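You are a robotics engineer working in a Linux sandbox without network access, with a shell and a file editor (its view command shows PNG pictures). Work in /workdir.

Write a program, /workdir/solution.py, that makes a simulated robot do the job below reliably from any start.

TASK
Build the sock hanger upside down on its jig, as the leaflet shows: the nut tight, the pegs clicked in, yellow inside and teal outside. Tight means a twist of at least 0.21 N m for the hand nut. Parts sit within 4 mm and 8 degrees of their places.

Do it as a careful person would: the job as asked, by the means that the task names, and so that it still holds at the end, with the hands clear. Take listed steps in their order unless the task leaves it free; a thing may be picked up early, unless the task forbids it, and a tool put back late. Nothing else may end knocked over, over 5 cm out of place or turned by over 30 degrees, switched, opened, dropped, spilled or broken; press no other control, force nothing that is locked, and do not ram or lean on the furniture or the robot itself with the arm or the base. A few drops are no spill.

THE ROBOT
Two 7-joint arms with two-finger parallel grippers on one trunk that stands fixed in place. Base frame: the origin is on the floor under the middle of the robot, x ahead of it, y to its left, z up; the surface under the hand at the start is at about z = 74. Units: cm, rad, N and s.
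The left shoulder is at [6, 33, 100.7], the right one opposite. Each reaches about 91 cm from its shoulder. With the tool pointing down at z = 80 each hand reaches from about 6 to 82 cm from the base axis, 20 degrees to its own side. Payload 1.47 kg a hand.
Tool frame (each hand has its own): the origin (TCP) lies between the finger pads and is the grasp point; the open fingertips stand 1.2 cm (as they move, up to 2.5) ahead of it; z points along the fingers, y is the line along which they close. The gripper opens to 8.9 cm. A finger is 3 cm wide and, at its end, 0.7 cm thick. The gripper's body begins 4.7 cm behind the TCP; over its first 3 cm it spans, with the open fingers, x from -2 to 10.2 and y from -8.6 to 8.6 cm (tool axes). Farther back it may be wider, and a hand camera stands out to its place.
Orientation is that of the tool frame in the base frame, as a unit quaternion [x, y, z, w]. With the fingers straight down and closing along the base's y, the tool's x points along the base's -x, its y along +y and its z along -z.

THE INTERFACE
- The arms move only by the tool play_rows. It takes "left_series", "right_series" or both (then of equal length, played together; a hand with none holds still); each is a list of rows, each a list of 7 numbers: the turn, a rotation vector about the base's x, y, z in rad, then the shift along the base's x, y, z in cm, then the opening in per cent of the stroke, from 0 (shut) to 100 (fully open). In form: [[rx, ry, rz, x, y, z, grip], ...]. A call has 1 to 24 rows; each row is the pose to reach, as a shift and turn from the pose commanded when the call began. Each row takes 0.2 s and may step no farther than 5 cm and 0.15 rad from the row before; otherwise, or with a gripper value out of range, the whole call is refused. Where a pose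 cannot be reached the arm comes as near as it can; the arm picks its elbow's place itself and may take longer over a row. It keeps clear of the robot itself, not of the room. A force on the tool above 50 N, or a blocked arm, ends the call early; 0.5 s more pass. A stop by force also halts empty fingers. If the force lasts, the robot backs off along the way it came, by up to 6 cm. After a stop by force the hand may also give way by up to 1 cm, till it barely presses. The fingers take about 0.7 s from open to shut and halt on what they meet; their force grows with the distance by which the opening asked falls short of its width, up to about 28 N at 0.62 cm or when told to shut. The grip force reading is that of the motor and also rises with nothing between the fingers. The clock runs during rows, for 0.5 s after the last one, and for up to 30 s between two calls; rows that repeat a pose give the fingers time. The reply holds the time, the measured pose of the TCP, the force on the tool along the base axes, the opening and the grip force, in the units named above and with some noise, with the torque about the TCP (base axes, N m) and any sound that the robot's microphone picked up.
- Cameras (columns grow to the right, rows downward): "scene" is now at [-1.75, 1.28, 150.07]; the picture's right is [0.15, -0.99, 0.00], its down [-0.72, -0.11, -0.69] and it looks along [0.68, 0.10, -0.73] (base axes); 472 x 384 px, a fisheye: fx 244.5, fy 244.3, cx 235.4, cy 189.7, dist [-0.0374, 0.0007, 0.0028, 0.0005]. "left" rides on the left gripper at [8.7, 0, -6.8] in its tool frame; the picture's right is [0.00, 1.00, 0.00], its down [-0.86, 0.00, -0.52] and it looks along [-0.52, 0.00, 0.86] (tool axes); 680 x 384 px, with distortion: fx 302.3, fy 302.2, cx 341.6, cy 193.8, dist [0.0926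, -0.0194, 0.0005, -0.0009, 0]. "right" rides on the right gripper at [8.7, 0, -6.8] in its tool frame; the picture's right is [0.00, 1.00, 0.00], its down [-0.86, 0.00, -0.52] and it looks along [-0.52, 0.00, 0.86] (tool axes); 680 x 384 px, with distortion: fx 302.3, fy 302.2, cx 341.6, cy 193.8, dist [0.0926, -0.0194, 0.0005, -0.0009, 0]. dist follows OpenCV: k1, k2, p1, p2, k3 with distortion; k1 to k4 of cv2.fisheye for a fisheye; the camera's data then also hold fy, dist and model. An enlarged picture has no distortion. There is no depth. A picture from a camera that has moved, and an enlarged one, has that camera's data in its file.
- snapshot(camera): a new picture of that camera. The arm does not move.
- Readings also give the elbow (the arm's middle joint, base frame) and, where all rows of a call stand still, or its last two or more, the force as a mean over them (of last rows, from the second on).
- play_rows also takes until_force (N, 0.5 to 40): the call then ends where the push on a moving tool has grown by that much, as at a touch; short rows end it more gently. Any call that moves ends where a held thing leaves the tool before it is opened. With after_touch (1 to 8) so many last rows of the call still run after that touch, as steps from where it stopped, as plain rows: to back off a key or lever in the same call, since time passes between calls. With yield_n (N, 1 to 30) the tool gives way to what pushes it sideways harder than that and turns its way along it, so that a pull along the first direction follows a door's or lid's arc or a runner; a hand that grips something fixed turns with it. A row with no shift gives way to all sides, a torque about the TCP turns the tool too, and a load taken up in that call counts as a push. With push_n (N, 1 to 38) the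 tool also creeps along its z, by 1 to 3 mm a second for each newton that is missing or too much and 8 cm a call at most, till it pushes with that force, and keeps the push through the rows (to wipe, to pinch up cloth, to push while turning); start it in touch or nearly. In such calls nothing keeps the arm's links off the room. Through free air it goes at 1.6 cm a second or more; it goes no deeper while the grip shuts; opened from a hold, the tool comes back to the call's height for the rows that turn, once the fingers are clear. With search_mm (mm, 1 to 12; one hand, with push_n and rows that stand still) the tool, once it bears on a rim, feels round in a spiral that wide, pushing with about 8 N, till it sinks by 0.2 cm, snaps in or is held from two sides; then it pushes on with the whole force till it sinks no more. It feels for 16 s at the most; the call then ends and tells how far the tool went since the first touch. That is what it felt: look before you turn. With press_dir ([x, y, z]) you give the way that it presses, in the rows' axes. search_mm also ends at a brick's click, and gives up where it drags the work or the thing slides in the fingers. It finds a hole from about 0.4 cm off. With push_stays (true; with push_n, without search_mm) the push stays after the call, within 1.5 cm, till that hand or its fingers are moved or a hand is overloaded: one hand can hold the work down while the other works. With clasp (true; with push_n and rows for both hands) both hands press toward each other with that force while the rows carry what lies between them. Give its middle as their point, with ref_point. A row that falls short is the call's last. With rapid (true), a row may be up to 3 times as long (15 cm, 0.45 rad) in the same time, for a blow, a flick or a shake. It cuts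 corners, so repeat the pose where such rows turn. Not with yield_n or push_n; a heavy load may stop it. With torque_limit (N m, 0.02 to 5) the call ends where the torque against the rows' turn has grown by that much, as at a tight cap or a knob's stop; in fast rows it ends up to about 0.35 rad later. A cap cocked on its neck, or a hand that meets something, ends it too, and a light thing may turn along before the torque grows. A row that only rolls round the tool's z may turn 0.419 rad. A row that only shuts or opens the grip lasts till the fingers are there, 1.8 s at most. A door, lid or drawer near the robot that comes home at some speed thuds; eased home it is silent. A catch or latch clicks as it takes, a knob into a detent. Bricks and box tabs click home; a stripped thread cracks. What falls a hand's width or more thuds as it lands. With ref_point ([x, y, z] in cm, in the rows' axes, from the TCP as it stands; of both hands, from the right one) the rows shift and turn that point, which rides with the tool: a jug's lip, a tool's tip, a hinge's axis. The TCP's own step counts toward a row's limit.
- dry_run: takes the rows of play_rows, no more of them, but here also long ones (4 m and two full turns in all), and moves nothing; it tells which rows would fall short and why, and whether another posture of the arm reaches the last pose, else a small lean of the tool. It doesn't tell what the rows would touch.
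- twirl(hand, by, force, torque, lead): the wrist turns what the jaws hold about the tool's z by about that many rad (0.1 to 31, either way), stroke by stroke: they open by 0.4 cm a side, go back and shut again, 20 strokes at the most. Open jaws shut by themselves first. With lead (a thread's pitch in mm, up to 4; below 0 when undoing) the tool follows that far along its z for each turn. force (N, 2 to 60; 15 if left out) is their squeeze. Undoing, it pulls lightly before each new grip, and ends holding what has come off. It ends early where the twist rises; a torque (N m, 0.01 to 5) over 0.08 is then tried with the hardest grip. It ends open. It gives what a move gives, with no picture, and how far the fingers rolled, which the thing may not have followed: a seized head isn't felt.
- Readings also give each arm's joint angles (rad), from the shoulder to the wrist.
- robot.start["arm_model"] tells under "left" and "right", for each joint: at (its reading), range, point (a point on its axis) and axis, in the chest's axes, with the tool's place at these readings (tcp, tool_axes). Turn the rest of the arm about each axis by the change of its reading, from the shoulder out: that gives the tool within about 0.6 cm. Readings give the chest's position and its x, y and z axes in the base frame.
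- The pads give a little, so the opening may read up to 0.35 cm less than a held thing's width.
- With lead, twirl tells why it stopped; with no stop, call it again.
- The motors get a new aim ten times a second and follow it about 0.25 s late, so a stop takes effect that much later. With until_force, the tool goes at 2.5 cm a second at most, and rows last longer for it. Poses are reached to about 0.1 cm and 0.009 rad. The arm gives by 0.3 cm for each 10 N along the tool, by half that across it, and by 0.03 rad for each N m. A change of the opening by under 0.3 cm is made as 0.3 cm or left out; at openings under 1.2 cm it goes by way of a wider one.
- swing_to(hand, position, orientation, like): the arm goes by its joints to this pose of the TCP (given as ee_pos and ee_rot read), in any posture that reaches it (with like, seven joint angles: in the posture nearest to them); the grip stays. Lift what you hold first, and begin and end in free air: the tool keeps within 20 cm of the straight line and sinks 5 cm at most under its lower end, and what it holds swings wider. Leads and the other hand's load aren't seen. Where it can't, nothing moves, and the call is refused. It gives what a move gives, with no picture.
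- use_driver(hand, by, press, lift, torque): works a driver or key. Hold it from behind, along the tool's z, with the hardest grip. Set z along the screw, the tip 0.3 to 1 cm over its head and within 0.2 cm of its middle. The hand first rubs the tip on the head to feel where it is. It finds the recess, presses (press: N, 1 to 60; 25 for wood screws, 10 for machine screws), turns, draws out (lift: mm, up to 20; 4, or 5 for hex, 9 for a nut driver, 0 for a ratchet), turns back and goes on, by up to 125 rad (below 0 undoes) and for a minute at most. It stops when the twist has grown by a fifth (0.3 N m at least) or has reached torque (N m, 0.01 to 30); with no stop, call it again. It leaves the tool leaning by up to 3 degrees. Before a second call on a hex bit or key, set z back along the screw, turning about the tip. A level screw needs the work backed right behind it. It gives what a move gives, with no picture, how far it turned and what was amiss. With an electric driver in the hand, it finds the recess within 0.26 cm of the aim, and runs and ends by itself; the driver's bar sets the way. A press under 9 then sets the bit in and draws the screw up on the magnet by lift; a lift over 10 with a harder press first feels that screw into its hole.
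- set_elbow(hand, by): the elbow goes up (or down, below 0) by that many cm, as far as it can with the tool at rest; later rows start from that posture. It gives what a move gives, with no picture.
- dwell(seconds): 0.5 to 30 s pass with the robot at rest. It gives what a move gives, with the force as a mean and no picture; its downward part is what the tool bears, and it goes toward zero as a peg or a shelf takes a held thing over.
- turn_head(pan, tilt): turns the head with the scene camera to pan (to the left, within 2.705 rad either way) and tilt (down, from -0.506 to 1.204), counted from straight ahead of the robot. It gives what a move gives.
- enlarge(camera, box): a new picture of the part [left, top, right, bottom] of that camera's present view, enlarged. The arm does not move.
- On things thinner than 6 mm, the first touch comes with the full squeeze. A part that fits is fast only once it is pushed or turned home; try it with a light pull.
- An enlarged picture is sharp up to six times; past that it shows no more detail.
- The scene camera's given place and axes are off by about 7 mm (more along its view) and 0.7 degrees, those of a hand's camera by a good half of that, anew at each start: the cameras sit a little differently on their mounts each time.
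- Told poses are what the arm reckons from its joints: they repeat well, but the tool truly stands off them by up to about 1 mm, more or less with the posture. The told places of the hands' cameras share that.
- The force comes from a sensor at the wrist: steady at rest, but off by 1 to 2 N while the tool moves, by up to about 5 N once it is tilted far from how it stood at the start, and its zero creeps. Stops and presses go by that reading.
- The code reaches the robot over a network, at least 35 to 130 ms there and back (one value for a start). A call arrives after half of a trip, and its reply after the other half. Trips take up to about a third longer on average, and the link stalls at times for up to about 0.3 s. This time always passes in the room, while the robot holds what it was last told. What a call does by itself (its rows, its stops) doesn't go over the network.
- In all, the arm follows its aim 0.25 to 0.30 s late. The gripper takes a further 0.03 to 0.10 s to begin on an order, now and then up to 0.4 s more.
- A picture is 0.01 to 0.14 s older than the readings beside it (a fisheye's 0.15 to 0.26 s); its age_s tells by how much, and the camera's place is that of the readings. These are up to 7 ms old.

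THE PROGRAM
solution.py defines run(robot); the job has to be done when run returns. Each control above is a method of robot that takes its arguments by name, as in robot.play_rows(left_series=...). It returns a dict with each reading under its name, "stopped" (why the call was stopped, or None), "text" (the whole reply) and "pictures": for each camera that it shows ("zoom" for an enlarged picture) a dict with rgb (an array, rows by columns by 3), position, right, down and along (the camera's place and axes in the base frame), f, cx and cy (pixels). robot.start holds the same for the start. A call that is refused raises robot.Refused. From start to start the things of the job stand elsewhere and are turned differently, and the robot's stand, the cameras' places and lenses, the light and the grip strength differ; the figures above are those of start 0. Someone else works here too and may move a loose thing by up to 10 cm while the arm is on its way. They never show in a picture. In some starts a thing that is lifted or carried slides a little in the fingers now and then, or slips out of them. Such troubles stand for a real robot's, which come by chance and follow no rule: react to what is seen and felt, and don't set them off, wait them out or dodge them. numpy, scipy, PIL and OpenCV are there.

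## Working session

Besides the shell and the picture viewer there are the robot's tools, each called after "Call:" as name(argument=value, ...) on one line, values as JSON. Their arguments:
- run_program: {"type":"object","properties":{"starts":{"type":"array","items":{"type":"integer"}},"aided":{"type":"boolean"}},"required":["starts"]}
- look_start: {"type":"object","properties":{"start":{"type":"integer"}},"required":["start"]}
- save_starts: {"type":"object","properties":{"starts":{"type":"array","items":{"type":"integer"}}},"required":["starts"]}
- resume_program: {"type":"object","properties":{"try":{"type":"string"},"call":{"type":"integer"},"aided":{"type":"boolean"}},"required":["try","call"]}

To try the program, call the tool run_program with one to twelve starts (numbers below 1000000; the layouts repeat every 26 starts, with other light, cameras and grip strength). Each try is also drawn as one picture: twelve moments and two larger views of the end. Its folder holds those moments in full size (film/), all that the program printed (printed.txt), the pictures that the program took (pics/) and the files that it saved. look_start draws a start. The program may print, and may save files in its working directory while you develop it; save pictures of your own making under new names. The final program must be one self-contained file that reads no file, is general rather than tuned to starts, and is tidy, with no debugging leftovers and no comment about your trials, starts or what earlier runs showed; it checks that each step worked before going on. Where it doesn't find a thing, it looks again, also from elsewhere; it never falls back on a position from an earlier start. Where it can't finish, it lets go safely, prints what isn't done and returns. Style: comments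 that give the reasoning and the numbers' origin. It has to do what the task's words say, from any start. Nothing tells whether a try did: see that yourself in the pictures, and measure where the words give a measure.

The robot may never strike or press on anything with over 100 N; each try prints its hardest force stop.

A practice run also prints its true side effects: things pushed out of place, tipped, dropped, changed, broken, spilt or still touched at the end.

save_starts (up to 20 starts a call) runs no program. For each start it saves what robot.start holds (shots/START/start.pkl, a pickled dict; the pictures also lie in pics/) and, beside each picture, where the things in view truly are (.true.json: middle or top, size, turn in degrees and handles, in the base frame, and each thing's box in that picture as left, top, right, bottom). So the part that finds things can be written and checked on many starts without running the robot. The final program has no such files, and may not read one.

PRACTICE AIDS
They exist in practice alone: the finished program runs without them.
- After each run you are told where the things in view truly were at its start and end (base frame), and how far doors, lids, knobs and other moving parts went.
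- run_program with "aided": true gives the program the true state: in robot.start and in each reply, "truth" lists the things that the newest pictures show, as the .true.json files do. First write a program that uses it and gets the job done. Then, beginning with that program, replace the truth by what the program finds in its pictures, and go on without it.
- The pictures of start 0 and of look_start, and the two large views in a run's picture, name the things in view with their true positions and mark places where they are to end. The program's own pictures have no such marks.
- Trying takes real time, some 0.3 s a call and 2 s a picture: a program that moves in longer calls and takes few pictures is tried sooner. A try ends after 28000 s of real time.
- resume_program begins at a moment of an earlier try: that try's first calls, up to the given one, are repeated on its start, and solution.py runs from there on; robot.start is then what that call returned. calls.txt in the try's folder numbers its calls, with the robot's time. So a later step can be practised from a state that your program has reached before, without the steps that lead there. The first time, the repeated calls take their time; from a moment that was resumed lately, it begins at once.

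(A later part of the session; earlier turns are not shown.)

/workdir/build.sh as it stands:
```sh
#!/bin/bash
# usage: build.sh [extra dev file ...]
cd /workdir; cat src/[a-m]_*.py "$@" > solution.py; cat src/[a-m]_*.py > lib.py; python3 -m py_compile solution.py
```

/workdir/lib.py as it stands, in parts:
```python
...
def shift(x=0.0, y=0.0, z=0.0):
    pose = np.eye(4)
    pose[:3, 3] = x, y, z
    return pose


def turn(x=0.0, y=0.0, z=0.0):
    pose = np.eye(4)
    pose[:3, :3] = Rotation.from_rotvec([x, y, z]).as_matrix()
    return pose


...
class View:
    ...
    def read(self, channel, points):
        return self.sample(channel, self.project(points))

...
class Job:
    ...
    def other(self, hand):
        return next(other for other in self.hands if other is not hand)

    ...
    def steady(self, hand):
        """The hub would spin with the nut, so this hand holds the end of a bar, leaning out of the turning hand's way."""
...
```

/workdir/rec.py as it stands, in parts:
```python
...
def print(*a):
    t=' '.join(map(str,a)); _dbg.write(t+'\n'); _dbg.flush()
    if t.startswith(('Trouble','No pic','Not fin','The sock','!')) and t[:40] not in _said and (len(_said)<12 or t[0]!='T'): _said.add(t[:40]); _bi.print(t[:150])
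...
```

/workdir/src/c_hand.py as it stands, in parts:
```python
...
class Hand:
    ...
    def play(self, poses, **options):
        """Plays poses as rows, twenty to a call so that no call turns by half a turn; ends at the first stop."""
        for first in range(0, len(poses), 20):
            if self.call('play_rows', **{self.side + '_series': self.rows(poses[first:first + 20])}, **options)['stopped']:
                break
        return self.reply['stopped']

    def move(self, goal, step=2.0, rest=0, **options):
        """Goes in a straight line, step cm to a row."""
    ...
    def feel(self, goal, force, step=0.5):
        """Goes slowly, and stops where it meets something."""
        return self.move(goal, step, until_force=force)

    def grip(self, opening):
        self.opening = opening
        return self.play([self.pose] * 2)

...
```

```bash
cd /workdir; cat > my/xn.py <<'E'
import numpy as np
from scipy.spatial.transform import Rotation as R
STEP=%s; SEED=%s
def run(robot):
    rng=np.random.default_rng(SEED); S={'r':robot.start}; f=open('dbg.txt','w')
    P0=np.array(robot.start['right_ee_pos']); R0=R.from_quat(robot.start['right_ee_rot'])
    def T(name): return next(((np.array(t['centre']),t['yaw'],t.get('tilt')) for t in S['r'].get('truth',[]) if name in t['name']),None)
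    def go(p,rot,n,**k):
        r=S['r']; d=p-np.array(r['right_ee_pos']); w=(rot*R.from_quat(r['right_ee_rot']).inv()).as_rotvec()
        S['r']=robot.play_rows(right_series=[[*(w*j/n),*(d*j/n),0] for j in range(1,n+1)],**k); return S['r']
    for c in range(60):
        off=np.r_[rng.uniform(-.15,.15,2),0]; rot=R.from_rotvec(np.r_[rng.uniform(-.01,.01,2),rng.uniform(-.3,.3)])*R0
        go(P0+off+[0,0,rng.uniform(-.1,.1)],rot,10)
        n0=T('nut')[0]-S['r']['right_ee_pos']
        r=go(P0+off-[0,0,1.4],rot,int(np.ceil(1.4/STEP)),until_force=3)
        n1=T('nut')[0]-r['right_ee_pos']; d=T('disc')
        line=(c,off[:2].round(2),round(r['right_ee_pos'][2],2),r['right_contact_force'],(n1-n0).round(1),d)
        print(*line,file=f,flush=True)
        if d[0][2]>84.05 or np.linalg.norm(n1-n0)>0.3: print('glitch',*line); return
        p=np.array(r['right_ee_pos']); 
        for k in range(4):
            rot=R.from_rotvec([0,0,0.7])*rot; go(p+[0,0,0.05],rot,6); go(p+[0,0,0.5],rot,2); d=T('disc')
            print('   undo',k,S['r']['right_contact_force'],d,T('nut'),file=f,flush=True)
            if d[0][2]<84.05: break
            go(p,rot,2)
        else: print('no release',c); return
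        go(P0,rot,2); go(P0,R0,24)
    print('all cycles done')
E
python3 -c "open('solution.py','w').write(open('my/xn.py').read()%(0.23,1))"
```

```text
(no output)
```

Call:
resume_program(try="034_start210", call=163, aided=true)

```text
start 210: the program ran to its end; ended at 307 s after 14 calls; force stops 0; side effects: sd nut is still touched; picture: runs/037_start210/film.png
truly, at the start (base frame, cm): hanger arm middle [44.6, 34.1, 74.7], turned 81.0 degrees; hanger arm middle [58.9, 34.8, 74.7], turned 84.0 degrees; hanger arm middle [59.1, 20.9, 74.7], turned 176.0 degrees; hanger arm middle [46.4, 17.9, 74.7], turned -88.0 degrees; hanger arm middle [64.9, 34.2, 74.7], turned 98.0 degrees; hanger arm middle [75.5, 28.9, 74.7], turned 96.0 degrees; locking disc middle [79.8, -31.7, 74.8], turned 163.0 degrees; hand nut middle [69.0, -40.2, 74.7], turned -50.0 degrees; yellow swivel peg middle [55.1, -13.6, 78.3], turned -84.0 degrees; yellow swivel peg middle [55.6, -18.0, 78.3], turned -84.0 degrees; yellow swivel peg middle [56.1, -22.5, 78.3], turned -84.0 degrees; yellow swivel peg middle [59.3, -13.1, 78.3], turned -84.0 degrees; yellow swivel peg middle [59.8, -17.6, 78.3], turned -84.0 degrees; yellow swivel peg middle [60.2, -22.1, 78.3], turned -84.0 degrees; teal swivel peg middle [63.4, -12.7, 78.3], turned -84.0 degrees; teal swivel peg middle [63.9, -17.1, 78.3], turned -84.0 degrees
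truly, at the end (base frame, cm): hanger arm middle [57.6, -4.1, 82.5], turned -114.0 degrees; hanger arm middle [52.2, 3.0, 82.5], turned -174.0 degrees; hanger arm middle [66.4, -3.0, 82.5], turned -54.0 degrees; hanger arm middle [69.8, 5.2, 82.5], turned 6.0 degrees; hanger arm middle [64.5, 12.2, 82.5], turned 66.0 degrees; hanger arm middle [55.7, 11.2, 82.5], turned 126.0 degrees; locking disc middle [61.0, 4.1, 84.1], turned -6.0 degrees; hand nut middle [61.0, 4.1, 86.7], turned 138.0 degrees; yellow swivel peg middle [55.1, -13.6, 78.3], turned -84.0 degrees; yellow swivel peg middle [55.6, -18.0, 78.3], turned -84.0 degrees; yellow swivel peg middle [56.1, -22.5, 78.3], turned -84.0 degrees; yellow swivel peg middle [59.3, -13.1, 78.3], turned -84.0 degrees; yellow swivel peg middle [59.8, -17.6, 78.3], turned -84.0 degrees; yellow swivel peg middle [60.2, -22.1, 78.3], turned -84.0 degrees; teal swivel peg middle [63.4, -12.7, 78.3], turned -84.0 degrees; teal swivel peg middle [63.9, -17.1, 78.3], turned -84.0 degrees
no release 0
```

```bash
cd /workdir; head -24 runs/037_start210/dbg.txt | sed 's/array//g' | cut -c1-150; wc -l runs/037_start210/dbg.txt
```

```text
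0 [0.   0.14] 88.75 [-0.3, -0.9, -0.2] [-0.  -0.1  0. ] (([61.1,  4.2, 83.9]), -163.0, 0)
   undo 0 [0.0, -0.4, -1.8] (([61. ,  4.2, 84.5]), -126.0, 2) (([61. ,  4.2, 87. ]), 18.0, 1)
   undo 1 [-0.1, -0.2, -2.0] (([61.1,  4.1, 84.5]), -86.0, 1) (([61.1,  4.1, 87.1]), 57.0, 0)
   undo 2 [0.1, -0.1, -2.2] (([61. ,  4.1, 84.5]), -46.0, 2) (([61. ,  4.1, 87.1]), 98.0, 1)
   undo 3 [-0.3, -2.5, -2.8] (([60.9,  4.1, 84.4]), -6.0, 1) (([61. ,  4.1, 87. ]), 138.0, 0)
5 runs/037_start210/dbg.txt
```

```bash
cd /workdir; cat res.sh; cat > my/xn.py <<'E'
STEP=%s; SEED=%s
def _sd(self,hand,goal,target):
    rng=np.random.default_rng(SEED); other=self.other(hand); back,turning=self.steady(other); other.grip(2.9)
    def T(name): return next(((np.array(t['centre']),t['yaw'],t.get('tilt')) for t in hand.reply.get('truth',[]) if name in t['name']),None)
    for c in range(50):
        off=rng.uniform(-.13,.13,2); g=shift(*off)@goal@turn(*rng.uniform(-.008,.008,2),rng.uniform(-.3,.3))
        hand.move(shift(z=2.15+rng.uniform(-.1,.1))@g,step=1.0)
        n0=T('nut')[0]-hand.pose[:3,3]
        hand.feel(shift(z=0.7)@g,3,step=STEP)
        n1=T('nut')[0]-hand.pose[:3,3]; d=T('disc')
        print(c,off.round(2),'%%.2f'%%(hand.pose[2,3]-goal[2,3]),hand.force,(n1-n0).round(1),d)
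        if d[0][2]>84.15 or np.linalg.norm(n1-n0)>0.4: print('! glitch',c,off.round(2),(n1-n0).round(1),d); break
        other.grip(0); p=hand.pose
        for k in range(1,4):
            hand.play([shift(z=0.1*j/3)@p@turn(z=-1.1*(k-1)-1.1*j/3) for j in (1,2,3)]+[shift(z=0.5)@p@turn(z=-1.1*k)]); d=T('disc')
            print('   undo',k,hand.force,d,T('nut'))
            if d[0][2]<84.05: break
            hand.move(p@turn(z=-1.1*k))
        else: print('! no release',c); break
        hand.move(shift(z=1)@hand.pose); other.grip(2.9)
    print('! cycles',c); raise SystemExit
Job.set_down=_sd
E
python3 -c "open('my/xn1.py','w').write(open('my/xn.py').read()%(0.23,1))"; ./res.sh runs/034_start210 153 my/xn1.py; tail -3 solution.py | cut -c1-100
```

```text
#!/bin/bash
# usage: res.sh RUNDIR CALL  -> dev build that resumes there
cd /workdir; python3 -c "
import pickle,sys
print('\n_STATE='+repr(pickle.load(open('runs/$1/states.pkl','rb'))[$2]))" > my/state.py && shift 2 && ./build.sh my/state.py "$@" rec.py
        else: print('no release',c); return
        go(P0,rot,2); go(P0,R0,24)
    print('all cycles done')Traceback (most recent call last):
  File "<string>", line 3, in <module>
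    print('\n_STATE='+repr(pickle.load(open('runs/runs/034_start210/states.pkl','rb'))[153]))
                                       ~~~~^^^^^^^^^^^^^^^^^^^^^^^^^^^^^^^^^^^^^^^^^^
FileNotFoundError: [Errno 2] No such file or directory: 'runs/runs/034_start210/states.pkl'
```

Call:
resume_program(try="034_start210", call=153, aided=true)

```text
start 210: the program ran to its end; ended at 275 s after 2 calls; force stops 0; side effects: none; picture: runs/038_start210/film.png
truly, at the start (base frame, cm): hanger arm middle [44.6, 34.1, 74.7], turned 81.0 degrees; hanger arm middle [58.9, 34.8, 74.7], turned 84.0 degrees; hanger arm middle [59.1, 20.9, 74.7], turned 176.0 degrees; hanger arm middle [46.4, 17.9, 74.7], turned -88.0 degrees; hanger arm middle [64.9, 34.2, 74.7], turned 98.0 degrees; hanger arm middle [75.5, 28.9, 74.7], turned 96.0 degrees; locking disc middle [79.8, -31.7, 74.8], turned 163.0 degrees; hand nut middle [69.0, -40.2, 74.7], turned -50.0 degrees; yellow swivel peg middle [55.1, -13.6, 78.3], turned -84.0 degrees; yellow swivel peg middle [55.6, -18.0, 78.3], turned -84.0 degrees; yellow swivel peg middle [56.1, -22.5, 78.3], turned -84.0 degrees; yellow swivel peg middle [59.3, -13.1, 78.3], turned -84.0 degrees; yellow swivel peg middle [59.8, -17.6, 78.3], turned -84.0 degrees; yellow swivel peg middle [60.2, -22.1, 78.3], turned -84.0 degrees; teal swivel peg middle [63.4, -12.7, 78.3], turned -84.0 degrees; teal swivel peg middle [63.9, -17.1, 78.3], turned -84.0 degrees
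truly, at the end (base frame, cm): hanger arm middle [60.9, 12.8, 82.4], turned 90.0 degrees; hanger arm middle [68.7, 8.5, 82.4], turned 30.0 degrees; hanger arm middle [53.3, 8.4, 82.4], turned 150.0 degrees; hanger arm middle [53.4, -0.5, 82.4], turned -150.0 degrees; hanger arm middle [61.1, -4.8, 82.4], turned -90.0 degrees; hanger arm middle [68.7, -0.4, 82.4], turned -30.0 degrees; locking disc middle [61.0, 4.0, 83.9], turned -166.0 degrees; hand nut middle [69.0, -40.2, 74.7], turned -50.0 degrees; yellow swivel peg middle [55.1, -13.6, 78.3], turned -84.0 degrees; yellow swivel peg middle [55.6, -18.0, 78.3], turned -84.0 degrees; yellow swivel peg middle [56.1, -22.5, 78.3], turned -84.0 degrees; yellow swivel peg middle [59.3, -13.1, 78.3], turned -84.0 degrees; yellow swivel peg middle [59.8, -17.6, 78.3], turned -84.0 degrees; yellow swivel peg middle [60.2, -22.1, 78.3], turned -84.0 degrees; teal swivel peg middle [63.4, -12.7, 78.3], turned -84.0 degrees; teal swivel peg middle [63.9, -17.1, 78.3], turned -84.0 degrees
glitch 0 [0.   0.14] 91.03 [0.2, -0.4, -0.2] [-0.   0.   1.3] (array([61. ,  4. , 83.9]), -166.0, 0)
```

```bash
cd /workdir; head -16 runs/038_start210/dbg.txt | sed 's/array//g' | cut -c1-130; wc -l runs/038_start210/dbg.txt
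```

```text
0 [0.   0.14] 91.03 [0.2, -0.4, -0.2] [-0.   0.   1.3] (([61. ,  4. , 83.9]), -166.0, 0)
1 runs/038_start210/dbg.txt
```

```bash
cd /workdir; ./res.sh 034_start210 153 my/xn1.py && grep -c "Job.set_down=_sd" solution.py
```

```text
1
```

Call:
resume_program(try="034_start210", call=153, aided=true)

```text
start 210: the program ran to its end; ended at 733 s after 315 calls; force stops 0; side effects: none; picture: runs/039_start210/film.png
truly, at the start (base frame, cm): hanger arm middle [44.6, 34.1, 74.7], turned 81.0 degrees; hanger arm middle [58.9, 34.8, 74.7], turned 84.0 degrees; hanger arm middle [59.1, 20.9, 74.7], turned 176.0 degrees; hanger arm middle [46.4, 17.9, 74.7], turned -88.0 degrees; hanger arm middle [64.9, 34.2, 74.7], turned 98.0 degrees; hanger arm middle [75.5, 28.9, 74.7], turned 96.0 degrees; locking disc middle [79.8, -31.7, 74.8], turned 163.0 degrees; hand nut middle [69.0, -40.2, 74.7], turned -50.0 degrees; yellow swivel peg middle [55.1, -13.6, 78.3], turned -84.0 degrees; yellow swivel peg middle [55.6, -18.0, 78.3], turned -84.0 degrees; yellow swivel peg middle [56.1, -22.5, 78.3], turned -84.0 degrees; yellow swivel peg middle [59.3, -13.1, 78.3], turned -84.0 degrees; yellow swivel peg middle [59.8, -17.6, 78.3], turned -84.0 degrees; yellow swivel peg middle [60.2, -22.1, 78.3], turned -84.0 degrees; teal swivel peg middle [63.4, -12.7, 78.3], turned -84.0 degrees; teal swivel peg middle [63.9, -17.1, 78.3], turned -84.0 degrees
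truly, at the end (base frame, cm): hanger arm middle [60.9, 12.9, 82.4], turned 91.0 degrees; hanger arm middle [68.6, 8.7, 82.4], turned 33.0 degrees; hanger arm middle [53.4, 8.4, 82.4], turned 151.0 degrees; hanger arm middle [53.6, -0.7, 82.4], turned -147.0 degrees; hanger arm middle [61.4, -4.8, 82.4], turned -87.0 degrees; hanger arm middle [68.8, -0.2, 82.4], turned -28.0 degrees; locking disc middle [61.1, 4.1, 83.9], turned 177.0 degrees; hand nut middle [61.1, 4.1, 86.6], turned 36.0 degrees; yellow swivel peg middle [59.3, -13.1, 78.3], turned -84.0 degrees; yellow swivel peg middle [59.8, -17.6, 78.3], turned -84.0 degrees; yellow swivel peg middle [60.2, -22.1, 78.3], turned -84.0 degrees; teal swivel peg middle [63.4, -12.7, 78.3], turned -84.0 degrees; teal swivel peg middle [63.9, -17.1, 78.3], turned -84.0 degrees; teal swivel peg middle [64.4, -21.6, 78.3], turned -84.0 degrees; teal swivel peg middle [67.6, -12.2, 78.3], turned -84.0 degrees; teal swivel peg middle [68.1, -16.7, 78.3], turned -84.0 degrees
! cycles 49
```

```bash
cd /workdir; head -16 runs/039_start210/dbg.txt | sed 's/array//g' | cut -c1-130; wc -l runs/039_start210/dbg.txt
```

```text
@ 154 nut cpu 0
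pick nut right [ 68.95 -40.29  74.7 ] -0.0 lean 0.00 open 5.0 cost 0.0 seat 0 t 275.0
 hold [-0.08  0.    0.09] [ 0.     0.026 -0.   ] [1. 1.] True 3.25
 hold2 [0.01 0.   0.02] [-0.     0.003 -0.   ] [1. 1.]
 aim [0.02 0.05 0.01] [-0.001  0.003  0.003] hub [60.99  4.01] 30.1 sag -0.01
0 [0.   0.12] 1.37 [ 0.9 -0.6 -0.5] [ 0.1 -0.1 -0. ] (([60.9,  4.1, 84. ]), -165.0, 1)
   undo 1 [ 0.  -0.1 -0.8] (([61. ,  4.1, 83.9]), -170.0, 0) (([61.1,  4.2, 86.9]), -7.0, 1)
1 [ 0.09 -0.02] 1.45 [-0.3  0.  -0.1] [-0.1 -0.  -0. ] (([61.1,  4. , 84. ]), -175.0, 1)
   undo 1 [ 0.2  0.1 -1.1] (([61.1,  4. , 83.9]), -174.0, 0) (([61.1,  4.2, 87.2]), -83.0, 0)
2 [-0.04  0.07] 1.49 [-0.3 -0.5  0. ] [ 0.  0. -0.] (([61. ,  4.1, 83.9]), -174.0, 1)
   undo 1 [ 0.   0.2 -0.8] (([61.1,  4.1, 83.9]), -175.0, 0) (([61. ,  4.5, 87.2]), -122.0, 1)
3 [-0.08 -0.06] 1.58 [ 0.2 -0.3 -1.8] [-0.   0.  -0.1] (([61.1,  4. , 84. ]), -176.0, 1)
   undo 1 [ 0.2  0.4 -0.8] (([61.2,  4. , 84. ]), -175.0, 1) (([61.1,  4.3, 87.1]), 167.0, 1)
4 [0.12 0.06] 2.04 [-0.6 -0.3 -0.4] [-0.1 -0.   0. ] (([61.1,  4. , 83.9]), -175.0, 0)
   undo 1 [-0.3  0.1 -0.7] (([61.2,  4. , 83.9]), -176.0, 0) (([61.3,  4.4, 87.4]), 178.0, 1)
5 [ 0.  -0.1] 1.84 [-0.7 -0.1  0.1] [-0.2  0.  -0. ] (([61.1,  4.1, 83.9]), -175.0, 0)
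106 runs/039_start210/dbg.txt
```

```bash
cd /workdir; grep -E "^[0-9]+ \[" runs/039_start210/dbg.txt | sed 's/array//g' | awk '{ $1=$1; print }' | sed -E 's/^([0-9]+) \[[^]]*\] ([0-9.]+) (\[[^]]*\]) (\[[^]]*\]) .*, ([0-9]+)\)$/\2:\5/' | tr '\n' ' '
```

```text
1.37:1 1.45:1 1.49:1 1.58:1 2.04:0 1.84:0 1.81:1 2.20:0 2.11:0 1.89:0 1.85:1 1.99:1 2.27:0 2.24:0 2.26:0 2.26:0 2.24:0 2.26:0 2.26:0 2.26:0 2.26:0 2.27:0 2.25:0 2.26:0 2.25:0 2.26:0 2.26:0 2.26:0 2.26:0 2.24:0 2.26:0 2.26:0 2.25:0 2.25:0 2.27:0 2.25:0 2.25:0 2.25:0 2.24:0 2.27:0 2.26:0 2.22:0 2.26:0 2.25:0 2.26:0 2.25:0 2.26:0 2.25:0 2.29:0 2.27:0 
```

```bash
cd /workdir && wc -l src/*.py && cat src/i_job.py
```

```text
   142 src/a_head.py
   197 src/b_view.py
   314 src/c_hand.py
   122 src/d_parts.py
    71 src/e_jig.py
   262 src/f_spot.py
   229 src/g_bench.py
   303 src/h_plan.py
   573 src/i_job.py
  2213 total


# ---------------------------------------------------------------- the job
TIGHT, TIGHT_ENOUGH = 0.29, 0.25                     # N m; 0.21 is asked for, and the reading scatters by about 0.02
THREAD_PITCH, NUT_RUN = 0.2, 37.7                    # the nut runs down 1.2 cm of thread, six turns
CLICK_LIMIT = 46                                     # N; push fits take up to 45, and at 50 the arm stops and backs off
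TRIES, TROUBLES = 60, 12                             # parts taken and troubles met before the job is given up
# Where to look for parts, from the jig's middle: on both sides, behind it, before it, and farther out.
LOOKOUTS = [(3, 28), (3, -28), (20, 0), (-17, 0), (21, 27), (21, -27), (-10, 44), (-10, -44), (12, 48), (12, -48), (36, 34), (36, -34), (0, 0)]
LOOKOUTS += [tuple(far * ray[:2]) for far, count in ((19, 8), (9, 3), (36, 10)) for ray in spokes(count) if far * ray[0] > -22]      # once more, from elsewhere


class Job:
    def __init__(self, robot):
        self.robot = robot
        self.hands = [Hand(robot, 'right'), Hand(robot, 'left')]
        self.bench = None
        self.shunned = []                            # tool poses at which a grasp has failed

    def other(self, hand):
        return next(other for other in self.hands if other is not hand)

    # ---- getting about
    def park(self, hand, solids=()):
        """Takes a hand out to its own side, above everything, clear of the other hand and of the head's view."""
        if hand.parked:
            return
        pose = hand.pose_at([33, hand.sign * 1.0, 105, 0, 0, np.clip(hand.standing()[5], 1.2, 5.0)])
        try:
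            hand.travel(pose, [*(self.bench.solids() if self.bench else []), *solids])
        except Trouble:
            if distance(hand.pose, pose) > 12:       # an ill posture falls short even here, and is mended by the swing
                raise
        hand.parked = True
        if hand.flipped or abs(hand.joints[2]) > 0.7 or not near(hand.pose, pose, 1, 0.1):
            hand.unwind(pose)

    def go(self, hand, pose):
        self.park(self.other(hand))
        if hand.flipped or hand.wound_up and not hand.kind:
            self.park(hand)
        hand.parked = False
        hand.travel(pose, self.bench.solids())

    def reaches(self, hand, pose):
        """Goes to a pose for which others could stand in, and tells whether that worked."""
        try:
            self.go(hand, pose)
        except Trouble as trouble:
            print('No picture from there:', trouble)
            return False
        return True

    def look_at(self, points, far=34):
        """A picture of these points, with what it shows taken in; None if no hand gets there."""
        hand, pose = vantage(self.bench, self.hands, points, far)
        if hand is None:
            return None
        hand.opening = 3.0
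        if not self.reaches(hand, pose):
            return None
        view = hand.look()
        self.bench.scan(view)
        return view

    def look_round(self, point):
        return self.look_at(np.r_[point[:2], TABLE] + np.vstack([radius * spokes(8) for radius in (3, 7, 11)]))

    def search(self, found):
        """Follows the traces of what is missing, and looks at one stretch of the table after another, till found() holds."""
        bench, visited = self.bench, []
        lookouts = [bench.jig[:2, 3] + offset for offset in LOOKOUTS]
        while not found() and lookouts:
            point = bench.traces.pop()[:2] if bench.traces else lookouts.pop(0)
            if all(np.linalg.norm(point - other) > 3 for other in visited):
                visited.append(point)
                bench.upset |= len(visited) > 12     # what has not shown up by now does not lie as it did
                self.look_round(point)
        return bool(found())

    def inspect(self):
        """Looks over the hanger from above, and closer where that leaves a doubt; frees the seats that plainly have no part."""
        bench = self.bench
        doubts = [(kind, k) for kind in (PEGS.values() if bench.filled[DISC] else [BAR]) for k in sorted(bench.filled[kind])]
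        points, far = carry(bench.jig, 14 * spokes(12)), 40
        for _ in range(5):
            view = self.look_at(points, far)
            if view:
                bench.follow_hub(view)
                doubts = [doubt for doubt in doubts if not bench.confirm(view, *doubt)]
            print(' inspect', view is not None, [(kind.name, k) for kind, k in doubts], round(np.degrees(heading(bench.hub)), 1), np.degrees(bench.swing).round(1))  # DEBUG
            if not doubts:
                return
            doubts = doubts[1:] + doubts[:1]
            points, far = carry(bench.seat(*doubts[0]), doubts[0][0].face), 26

    # ---- the first look
    def survey(self):
        for hand in self.hands:
            self.park(hand)
        self.bench = bench = Bench(*self.spot_jig())
        views = []
        for hand in self.hands:
            views += [self.measure_jig(hand), self.look_round(bench.jig[:2, 3] + [3, 28 * hand.sign])]
        leaflet, shares = fit([view.behind([carry(bench.jig, barrel(JIG_RADIUS + 0.5, -JIG_THICK, 0, 48))]) for view in views if view],
                              leaflet_edges, bench.leaflet, [1.0, 1.0, 0, 0, 0, 0.04], (2.0, 0.8, 0.3))
        print('leaflet', (inverse(bench.leaflet) @ leaflet)[:2, 3].round(2), leaflet[:2, 3].round(1), round(np.degrees(heading(leaflet)), 1), shares.round(2))  # DEBUG
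        if shares.max() > 0.5:
            bench.leaflet = leaflet
        if not self.search(lambda: not bench.rack_lost):
            raise Trouble('the rack of pegs is nowhere to be seen')

    def spot_jig(self):
        """The hub and the leaflet as the head's camera sees them, with the head turned elsewhere if need be."""
        for aim in (None, (0.0, 0.8), (0.45, 0.8), (-0.45, 0.8), (0.0, 1.05), (0.0, 0.6)):
            if aim:
                self.robot.turn_head(pan=aim[0], tilt=aim[1])
            view = View(self.robot.snapshot(camera='scene')['pictures']['scene'])
            centre = spot_hub(view)
            leaflet = None if centre is None else spot_leaflet(view, centre)
            if leaflet is not None:
                return centre, leaflet
        raise Trouble('the jig and the leaflet are nowhere to be seen')

    def measure_jig(self, hand):
        """Looks down on the hub, with the bright plate behind the fingers: for this hand's camera, the jig's place and the pins."""
        bench = self.bench
        reach, bearing, z = hand.coordinates(bench.jig)[:3]
        hand.opening = STROKE
        for spin in sorted((1.0, 2.0, 3.1, 4.2, 5.2), key=lambda spin: abs(spin - hand.standing()[5])):
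            poses = [hand.pose_at([reach, bearing, z, lean * np.sin(bearing), -lean * np.cos(bearing), spin]) @ shift(z=-back)
                     for lean in (0, 0.15, 0.3, 0.45, 0.6) for back in (11, 15)]
            free = [pose for pose in poses if hand.slack(pose) > 1 and hand.room(pose[None], STROKE, bench.solids())[0] > 3]
            view = hand.calibrate() if free and self.reaches(hand, free[0]) else None
            if view is None:
                continue
            jig, shares = fit([view], rims, bench.jig, [2, 2, 0.15, 0, 0, 0], (2.0, 0.8, 0.3, 0.12))
            print('jig', hand.side, jig[:3, 3].round(2), shares.round(2))  # DEBUG
            if shares.min() > 0.4:
                hand.correct_height(view, jig[2, 3] - JIG_TOP)
                centre = np.r_[jig[:2, 3], JIG_TOP]
                bench.leaflet = shift(*centre - bench.jig[:3, 3]) @ bench.leaflet        # the head's camera errs alike for both
                bench.jig = shift(*centre)
                bench.hub = bench.jig @ turn(z=hub_heading(view, centre))
                print('heading', round(np.degrees(heading(bench.hub)), 1), (inverse(CAMERA_MOUNT) @ hand.mount)[:3, 3].round(2))  # DEBUG
                return view
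        raise Trouble(f'the {hand.side} hand gets no clear view of the hub')

    # ---- taking a part
    def plan(self, kind):
        """Parts on the jig go first, since they are in the way. Where no grasp fits, a closer look may show room, or a drag make it."""
        bench = self.bench
        for attempt in range(6):
            if not self.search(lambda: bench.supply(kind)):
                raise Stuck(f'no {kind.name} is to be seen')
            parts = [part for part in bench.supply(kind) if part.middle[2] > JIG_TOP and attempt < 4] or bench.supply(kind)
            plan = plan_next(bench, self.hands, parts, self.shunned)
            if plan:
                return plan
            part = parts[attempt // 2 % len(parts)]
            way = self.drag(part) if attempt and part in bench.loose else 0
            self.look_at(carry(part.pose, kind.face) + way, 22)
        raise Stuck(f'no {kind.name} can be reached')

    def drag(self, part):
        """Draws a part into the open with the shut fingertips, whose pads grip better than the table; gives the way."""
        plan = plan_drag(self.bench, self.hands, part)
        if plan is None:
            return 0
        hand, tool, way = plan
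        print('drag', part.kind.name, hand.side, part.middle.round(1), way.round(1), 'lean %.2f' % np.arccos(-tool[2, 2].clip(-1, 1)))  # DEBUG
        hand.opening = 0
        self.go(hand, tool @ shift(z=-APPROACH))
        hand.move(tool @ shift(z=-1.5), step=1.0)
        hand.feel(tool, 2, step=0.4) or hand.feel(shift(z=-0.7) @ tool, 2, step=0.25)
        hand.move(shift(*way) @ hand.pose, step=0.5, push_n=2.5, press_dir=[0, 0, -1])
        hand.move(shift(z=3) @ hand.pose)
        self.bench.take(part)
        self.bench.traces.append(part.middle + way)
        return way

    def approach(self, kind):
        """Brings a hand to just before a part and gives the plan; the last look is from there, since a part may be moved."""
        bench, looked = self.bench, None
        for looks in itertools.count():
            plan = self.plan(kind)
            hand, ready = plan.hand, plan.grasp.tool @ shift(z=-APPROACH)
            if hand is looked and near(hand.pose, ready, 1.6, 0.2) and not hand.parked:
                return plan
            hand.opening = plan.grasp.opening
            self.shunned.append(plan.grasp.tool)
            self.go(hand, ready)
            self.shunned.pop()
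            if looks == 5:
                return plan                          # the views disagree, so the fingers have to tell
            bench.scan(hand.look())
            looked = hand
            if all(np.linalg.norm(other.middle - plan.part.middle) > 2 for other in bench.supply(kind)):
                bench.traces.append(plan.part.middle)

    def pick(self, kind):
        """Takes a part of this kind; gives the hand, and where the part is to go."""
        bench, plan = self.bench, self.approach(kind)
        hand, part, grasp = plan[:3]
        ready = grasp.tool @ shift(z=-APPROACH)
        print('pick', kind.name, hand.side, part.middle.round(2), round(np.degrees(heading(part.pose)), 1), 'lean %.2f open %.1f cost %.1f' % (np.arccos(-grasp.tool[2, 2].clip(-1, 1)), grasp.opening, grasp.cost), 'seat', plan.target.seat, 't', hand.reply['t'])  # DEBUG
        self.shunned.append(grasp.tool)
        if abs(hand.opening - grasp.opening) > 0.05 or not near(hand.pose, ready, 0.25, 0.03):
            hand.opening = grasp.opening
            hand.move(ready, step=1.0)
        fault = self.seize(hand, plan)
        if fault:
            if hand.holds(grasp.width):
                hand.feel(grasp.tool, 5)
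            hand.take_up(None)
            hand.grip(grasp.opening)
            hand.move(ready, rest=1)
            bench.scan(hand.look())
            bench.traces.append(part.middle)
            raise Trouble(f'the {kind.name} was not taken: {fault}')
        self.shunned.pop()
        bench.take(part)
        return hand, plan.target

    @staticmethod
    def seize(hand, plan):
        """Goes down on the part, closes the fingers and draws it out; gives what went wrong, if anything."""
        grasp = plan.grasp
        if hand.feel(grasp.tool, 6):
            if distance(hand.pose, grasp.tool) > 0.35:
                return 'the fingers met something on their way'
            hand.move(shift(z=0.2) @ hand.pose)      # a fingertip has grazed the table
        hand.grip(0)
        if not hand.holds(grasp.width):
            return f'the fingers closed to {hand.width:.1f} cm'
        hand.take_up(plan.part.kind, grasp.held, grasp.width)
        for pose in plan.way_out:
            if hand.move(pose, step=0.6, until_force=8):
                return 'it is caught' if hand.holds(grasp.width) else 'it slipped out of the fingers'
        return None

    # ---- putting it on
    def put(self, hand, target):
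        """Brings what the hand holds over its place, aims by the camera, and sets it there."""
        bench, kind = self.bench, hand.kind
        for _ in range(5):
            if target is None:
                raise Trouble(f'there is no place for the {kind.name} as it lies in the fingers')
            if not near(hand.pose, shift(z=HOVER[kind]) @ target.pose @ inverse(hand.held), 2.5, 0.25):
                self.go(hand, shift(z=HOVER[kind] + 3) @ target.pose @ inverse(hand.held))
            stopped = hand.move(shift(z=HOVER[kind]) @ target.pose @ inverse(hand.held), step=0.75, rest=1, until_force=8)
            if not hand.holds(hand.span):
                raise Trouble(f'the {kind.name} slipped out of the fingers')
            if stopped:
                raise Trouble(f'the {kind.name} met something over its place')
            view = hand.look()
            self.measure_hold(hand, view)
            view = view.behind(kind.at(view.tool @ hand.held))
            if target.seat is not None:
                spin = inverse(bench.seat(kind, target.seat)) @ target.pose
                hand.correct_height(view, bench.follow_hub(view))
                target = target._replace(pose=bench.seat(kind, target.seat) @ spin)
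            if plan_put(bench, hand, kind, hand.held, [target]) is None:
                goals = seats(bench, kind, hand.shoulder)
                target = plan_put(bench, hand, kind, hand.held, goals + rests(bench, kind), leads_on(bench, self.hands, kind, TIERS[0], lambda part: goals))
                continue
            place = self.aim_at_socket(view, kind, target) if kind in PEGS.values() and target.seat is not None else target.pose
            goal = place @ inverse(hand.held)
            print(' aim', (shift(z=HOVER[kind]) @ goal - hand.pose)[:3, 3].round(2), turn_between(hand.pose, goal).round(3), 'hub', bench.hub[:2, 3].round(2), round(np.degrees(heading(bench.hub)), 1), 'sag %.2f' % hand.sag)  # DEBUG
            if not near(hand.pose, shift(z=HOVER[kind]) @ goal, 1.0, 0.1):
< truncated lines 282-306 >
...2', change[:3, 3].round(2), turn_between(np.eye(4), change).round(3), shares.round(2))  # DEBUG
        if shares[0] > 0.4:
            hand.take_up(kind, inverse(view.tool) @ pose, hand.span)

    def aim_at_socket(self, view, kind, target):
        """The peg's place by the socket's own ring and its bar's edges; a bar has a degree of play between the ribs."""
        bar, ring = self.bench.seat(BAR, target.seat), RINGS[kind.tint]
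        view = view.behind(self.bench.hanger_pieces(DISC, NUT, *PEGS.values()))

        def edges(view, pose):
            outline = BAR.outline(view, pose)
            return [ring, outline.only(abs(outline.points[:, 0] - SOCKET[kind.tint]) < 3)]

        pose, shares = fit([view], edges, bar, [0.2, 0.3, 0, 0, 0, 0.01], (0.4, 0.2, 0.1), bar @ shift(SOCKET[kind.tint]))
        print(' socket', (inverse(target.pose) @ pose @ inverse(bar) @ target.pose)[:3, 3].round(2), shares.round(2))  # DEBUG
        if shares.max() < 0.4 and view.shows(carry(bar, ring.points)).mean() > 0.5:
            raise Trouble('the socket is not where it should be')
        return pose @ inverse(bar) @ target.pose if shares.max() > 0.4 else target.pose

    def set_down(self, hand, goal, target):
        """Lowers the held part till the tool is at the goal; tells whether it got there."""
        kind, seated = hand.kind, target.seat is not None
        # How far over its place the part can first touch: a bar the pin's top, the disc and the nut the stud's, a peg the hole's rim.
        free = {BAR: PIN_HEIGHT * seated, DISC: (STUD_HEIGHT - BAR_HEIGHT) * seated,
                NUT: (STUD_HEIGHT - BAR_HEIGHT - DISC_HEIGHT) * seated}.get(kind, PEG_PLUG * (target.pose[2, 2] > 0.9))
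        hand.move(shift(z=max(free, 0.7) + 0.5) @ goal, step=1.0)
        zero, hand.clicked = hand.force, False
        hand.feel(shift(z=-0.15 if free else -0.6) @ goal, 3, step=0.25)

        def above():
            return hand.pose[2, 3] - goal[2, 3]

        print(' down %.2f' % above(), hand.force, hand.reply.get('heard'))  # DEBUG
        if not hand.holds(hand.span) or above() > max(free, 0.7) + 0.4:
            return False
        if seated and kind in PEGS.values():
            return self.click_in(hand, goal, zero)
        if seated and kind is NUT:
            return above() < free - 0.2              # it sinks 0.4 cm over the stud's tip before the thread takes it
        if above() > 0.25 and free:
            hand.play([hand.pose] * 2, push_n=6, search_mm=4, press_dir=[0, 0, -1])
            print(' search %.2f' % above(), hand.reply.get(f'the {hand.side} tool went since the first touch'), (hand.reply['stopped'] or '')[28:90])  # DEBUG
        return (above() < 0.25 or not free) and hand.holds(hand.span)

    def click_in(self, hand, goal, zero):
        """Presses a peg that touches its socket home; if it does not click, it is left free of the socket.

        Under a firm push the plug sinks 0.2 to 0.4 cm before the catch holds it up, and on the socket's rim it does not
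        sink at all; only a plug that has entered gets the full push.
        """
        aside = np.zeros(2)

        def above():
            return hand.pose[2, 3] - goal[2, 3]

        entered = max(above() - 0.12, 0.47)

        def push_to(force):
            """Arm and pads give by 0.3 to 0.5 cm for 10 N and creep sideways; each step aims anew, and yields to a side load."""
            clicked = hand.clicked
            for _ in range(10):
                load = hand.force - zero
                if abs(force - load[2]) < 2.5 or hand.clicked != clicked or above() < -1.2 and force > load[2]:
                    break
                aside[:] = np.clip(aside + 0.012 * load[:2], -0.25, 0.25)
                depth = np.clip((0.05 if force < 30 else 0.032) * (force - load[2]), -1.0, 0.7 if load[2] < 5 else 0.45)
                hand.play([shift(*aside, above() - depth * part) @ goal for part in (0.5, 1, 1, 1)])
                print('  push %.2f' % above(), (hand.force - zero).round(1), (hand.pose - goal)[:2, 3].round(2), hand.reply.get('heard') or '', hand.reply['stopped'] or '')  # DEBUG

        for searched in (False, True):
            if searched:
                hand.play([hand.pose] * 2, push_n=10, search_mm=3, press_dir=[0, 0, -1])
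                print(' search %.2f' % above(), hand.force, hand.reply.get(f'the {hand.side} tool went since the first touch'), (hand.reply['stopped'] or '')[28:90])  # DEBUG
                aside[:] = (hand.pose - goal)[:2, 3] / 2
            for force in (19, CLICK_LIMIT):
                if not hand.clicked and (force < CLICK_LIMIT or above() < entered):
                    push_to(force)
            push_to(3)
            if hand.clicked:
                return True
        # A plug that sticks in the socket would lift the whole hanger out of the jig, so the way up is felt.
        push_to(0)
        if hand.feel(shift(*aside, PEG_PLUG + 0.7) @ goal, 2, step=0.25):
            hand.feel(shift(*aside, 0) @ goal, 3, step=0.25)
            self.release(hand)
            raise DeadEnd('a peg sticks in its socket without a click')
        return False

    def release(self, hand):
        if not hand.opening:
            hand.grip(release_opening(hand.pose, hand.span))
        hand.take_up(None)
        if tips_over(hand.pose):
            hand.move(hand.pose @ shift(z=-3), step=1.0)
        hand.move(shift(z=6) @ hand.pose, step=1.5, rest=1)

    def place(self, hand, target):
        """Puts what the hand holds on its seat, or on a resting place, and checks that it is there."""
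        bench, kind = self.bench, hand.kind
        target = self.put(hand, target)
        if kind is NUT and target.seat is not None:
            self.screw_on(hand)
        self.release(hand)
        view = hand.look()
        if target.seat is None:
            bench.lay(Part(kind, target.pose))
            bench.traces.append(target.pose[:3, 3])
            bench.scan(view)
            return
        bench.filled[kind].add(target.seat)
        hand.correct_height(view, bench.follow_hub(view))
        print(' after', looks_like(view, kind, bench.seat(kind, target.seat)), bench.hub[:2, 3].round(2), round(np.degrees(heading(bench.hub)), 1), 'sag %.2f' % hand.sag, 'swing', np.degrees(bench.swing).round(1))  # DEBUG
        if not looks_like(view, kind, bench.seat(kind, target.seat)):
            view = self.look_at(carry(bench.seat(kind, target.seat), kind.face), 26)
            if view:
                bench.follow_hub(view)
                bench.confirm(view, kind, target.seat)
        if target.seat not in bench.filled[kind]:
            raise Trouble(f'the {kind.name} did not stay on')

    def tidy(self):
        """After a trouble: lays down a part that is still held, to be taken anew, and notes where one was lost."""
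        bench = self.bench
        for hand in self.hands:
            for _ in range(3):
                if hand.kind and hand.holds(hand.span):
                    with contextlib.suppress(Trouble):
                        hand.feel(shift(z=3) @ hand.pose, 5)
                        targets = rests(bench, hand.kind) + clearings(bench, hand.kind, hand.pose @ hand.held)
                        self.place(hand, plan_put(bench, hand, hand.kind, hand.held, targets))
            if hand.kind:
                bench.traces.append((hand.pose @ hand.held)[:3, 3])
                with contextlib.suppress(Trouble):
                    if hand.holds(hand.span):        # no place would do, so it goes down on whatever is beneath
                        hand.feel(shift(z=TABLE - hand.pose[2, 3]) @ hand.pose, 3)
                        self.release(hand)
                hand.take_up(None)

    # ---- the nut
    def steady(self, hand):
        """The hub would spin with the nut, so this hand holds the end of a bar, leaning out of the turning hand's way."""
        bench, centre = self.bench, self.bench.jig[:3, 3]
        turning = [Drum(centre, 12, JIG_TOP + 10.3, JIG_TOP + 45), Drum(centre, 7.5, JIG_TOP + 3.3, JIG_TOP + 10.3)]
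        ways = []
        for bar in bench.fitted(BAR):
            grasp = grasps(bar, 2.6)
            slack = np.minimum(hand.slack(grasp.tool), hand.slack(grasp.tool @ shift(z=-APPROACH)))
            side = unit(bar.middle - centre) @ unit(hand.shoulder - self.other(hand).shoulder)
            ways += [(grasp.cost[k] - 2 * side, bar, grasp.tool[k]) for k in np.flatnonzero((slack > 2) & (abs(grasp.opening - 2.9) < 0.01))]
        for _, bar, tool in sorted(ways, key=lambda way: way[0]):
            path = tool @ shifts(np.linspace(-APPROACH, 0, 3)[:, None] * UP)
            if hand.room(path, 2.9, bench.solids(but=bar)).min() > 0 and hand.room(path, 2.9, turning).min() > 0.5:
                hand.opening, hand.parked = 2.9, False
                hand.travel(path[0], bench.solids() + turning)
                blocked = hand.feel(tool, 5)
                if not blocked:
                    hand.grip(0)
                if blocked or not hand.holds(BAR_WIDTH):
                    hand.grip(2.9)
                    hand.move(path[0])
                    raise Trouble('the hanger could not be held')
                return path[0], turning
        raise Trouble('no bar can be held')

    def screw_on(self, hand):
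        """Screws the nut tight while the other hand holds the hanger."""
        other = self.other(hand)
        back, turning = self.steady(other)
        try:
            self.tighten(hand)
        finally:
            other.grip(2.9)
            other.move(back)
            self.park(other, turning)

    def tighten(self, hand):
        """Runs the nut down stroke by stroke, following the thread, and tightens it by the wrist's torque reading."""
        axis = shift(*(hand.pose @ hand.held)[:2, 3], hand.pose[2, 3])
        first, last = 5.4, 0.9                       # the spins between which the last joint turns freely

        def roll(to, step, lead, **options):
            """Rolls the tool to a spin, going down by lead for each turn; gives how far it turned."""
            start = hand.posture(hand.pose)[1]
            angles = np.linspace(0, start - to, int(np.ceil(abs(start - to) / step)) + 1)[1:]
            hand.play([hand.pose @ shift(z=lead * angle / (2 * np.pi)) @ turn(z=angle) for angle in angles], **options)
            angle = start - hand.posture(hand.pose)[1]
            axis[2, 3] -= lead * angle / (2 * np.pi)
            return angle

        def regrip(spin):
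            """Takes the nut anew at this spin, upright over the stud; gives the torque's zero."""
            hand.grip(NUT_WIDTH + 1.0)
            roll(spin, 0.39, 0)
            hand.move(axis @ turn(z=heading(hand.pose @ FINGERS_DOWN)) @ FINGERS_DOWN)
            zero = hand.twist
            hand.grip(0)
            if not hand.holds(NUT_WIDTH - 0.1):
                raise Trouble('the nut is not on the stud')
            return zero

        def twist_to(torque):
            """The seated nut takes about 1.5 N m for each rad, but the pads may roll over a lobe before they bite again.

            Gives the highest twist; gives up if the nut turns on without that rise.
            """
            zero, peak = regrip(first), 0.0
            for step in range(40):
                hand.play([hand.pose @ turn(z=np.clip((torque + 0.02 - peak) / 1.5, 0.035, 0.08))] * 3)
                peak = max(peak, hand.twist - zero)
                print(' twist', hand.twist - zero, zero, round(hand.posture(hand.pose)[1], 3), hand.reply.get('heard'))  # DEBUG
                if peak >= torque or step > 4 and peak < 0.06:
                    break
            return peak

        turned = 0.0
        for _ in range(20):
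            # A stop takes effect 0.3 s late, so the last turns are slow.
            regrip(first)
            turned += roll(last, 0.39 if turned < NUT_RUN - 11 else 0.14, THREAD_PITCH, torque_limit=0.08)
            print(' stroke %.1f z %.2f' % (turned, hand.pose[2, 3]), hand.force, hand.reply[hand.side + '_ft_torque'], hand.width, round(hand.joints[6], 2), (hand.reply['stopped'] or '')[28:70])  # DEBUG
            seated = turned > NUT_RUN - 8
            twist = twist_to(TIGHT if seated else 0.15) if hand.reply['stopped'] else 0.0
            if seated and twist >= TIGHT_ENOUGH:
                hand.grip(NUT_WIDTH + 1.2)
                return
            if not seated and twist >= 0.15:
                break
        # It binds before it is down, or never comes down: it goes off again, to be set on anew.
        turned = min(turned, NUT_RUN) + 2 * np.pi
        while turned > 0:
            regrip(last)
            turned += min(roll(first, 0.39, THREAD_PITCH * (turned > 2 * np.pi)), -1.0)
        if hand.feel(shift(z=HOVER[NUT]) @ hand.pose, 2):
            self.release(hand)
            raise DeadEnd('the nut is stuck on the stud')
        raise Trouble('the nut did not run down the thread')

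    # ---- the whole
    def assemble(self):
        """Fits part after part in the leaflet's order; a part may go by a resting place, and a few tries may fail."""
        bench, order, troubles = self.bench, list(NEEDED), 0
        for _ in range(TRIES):
            kind = next((kind for kind in order if bench.lacking(kind)), None)
            if kind is None:
                return
            try:
                self.place(*self.pick(kind))
                if not bench.lacking(kind) and NEEDED[kind] > 1:
                    self.inspect()
            except Trouble as trouble:
                troubles, bench.upset = troubles + 1, True
                if isinstance(trouble, Stuck) and kind is PEGS['yellow'] is not order[-1]:
                    order[-2:] = order[:-3:-1]       # the teal pegs in the rack may be what hides it or is in the way
                elif isinstance(trouble, DeadEnd) or troubles > TROUBLES:
                    raise
                print('Trouble:', trouble)
                self.tidy()
                self.inspect()
                if not isinstance(trouble, Stuck):
                    self.search(lambda: len(bench.supply(kind)) >= bench.lacking(kind))
        raise DeadEnd('it took too many tries')

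    def build(self):
        try:
            self.survey()
            self.assemble()
            print('The sock hanger is built.')
        except Exception as trouble:                 # whatever it is, the hands still have to let go and draw back
            print(__import__('traceback').format_exc()[-900:])  # DEBUG
            self.tidy()
            lacking = {kind.name: self.bench.lacking(kind) if self.bench else count for kind, count in NEEDED.items()}
            print(f'Not finished: {trouble}. Still to be fitted:', ', '.join(f'{count} x {name}' for name, count in lacking.items() if count))
        for hand in self.hands:
            with contextlib.suppress(Trouble):
                self.park(hand)


def run(robot):
    Job(robot).build()
```

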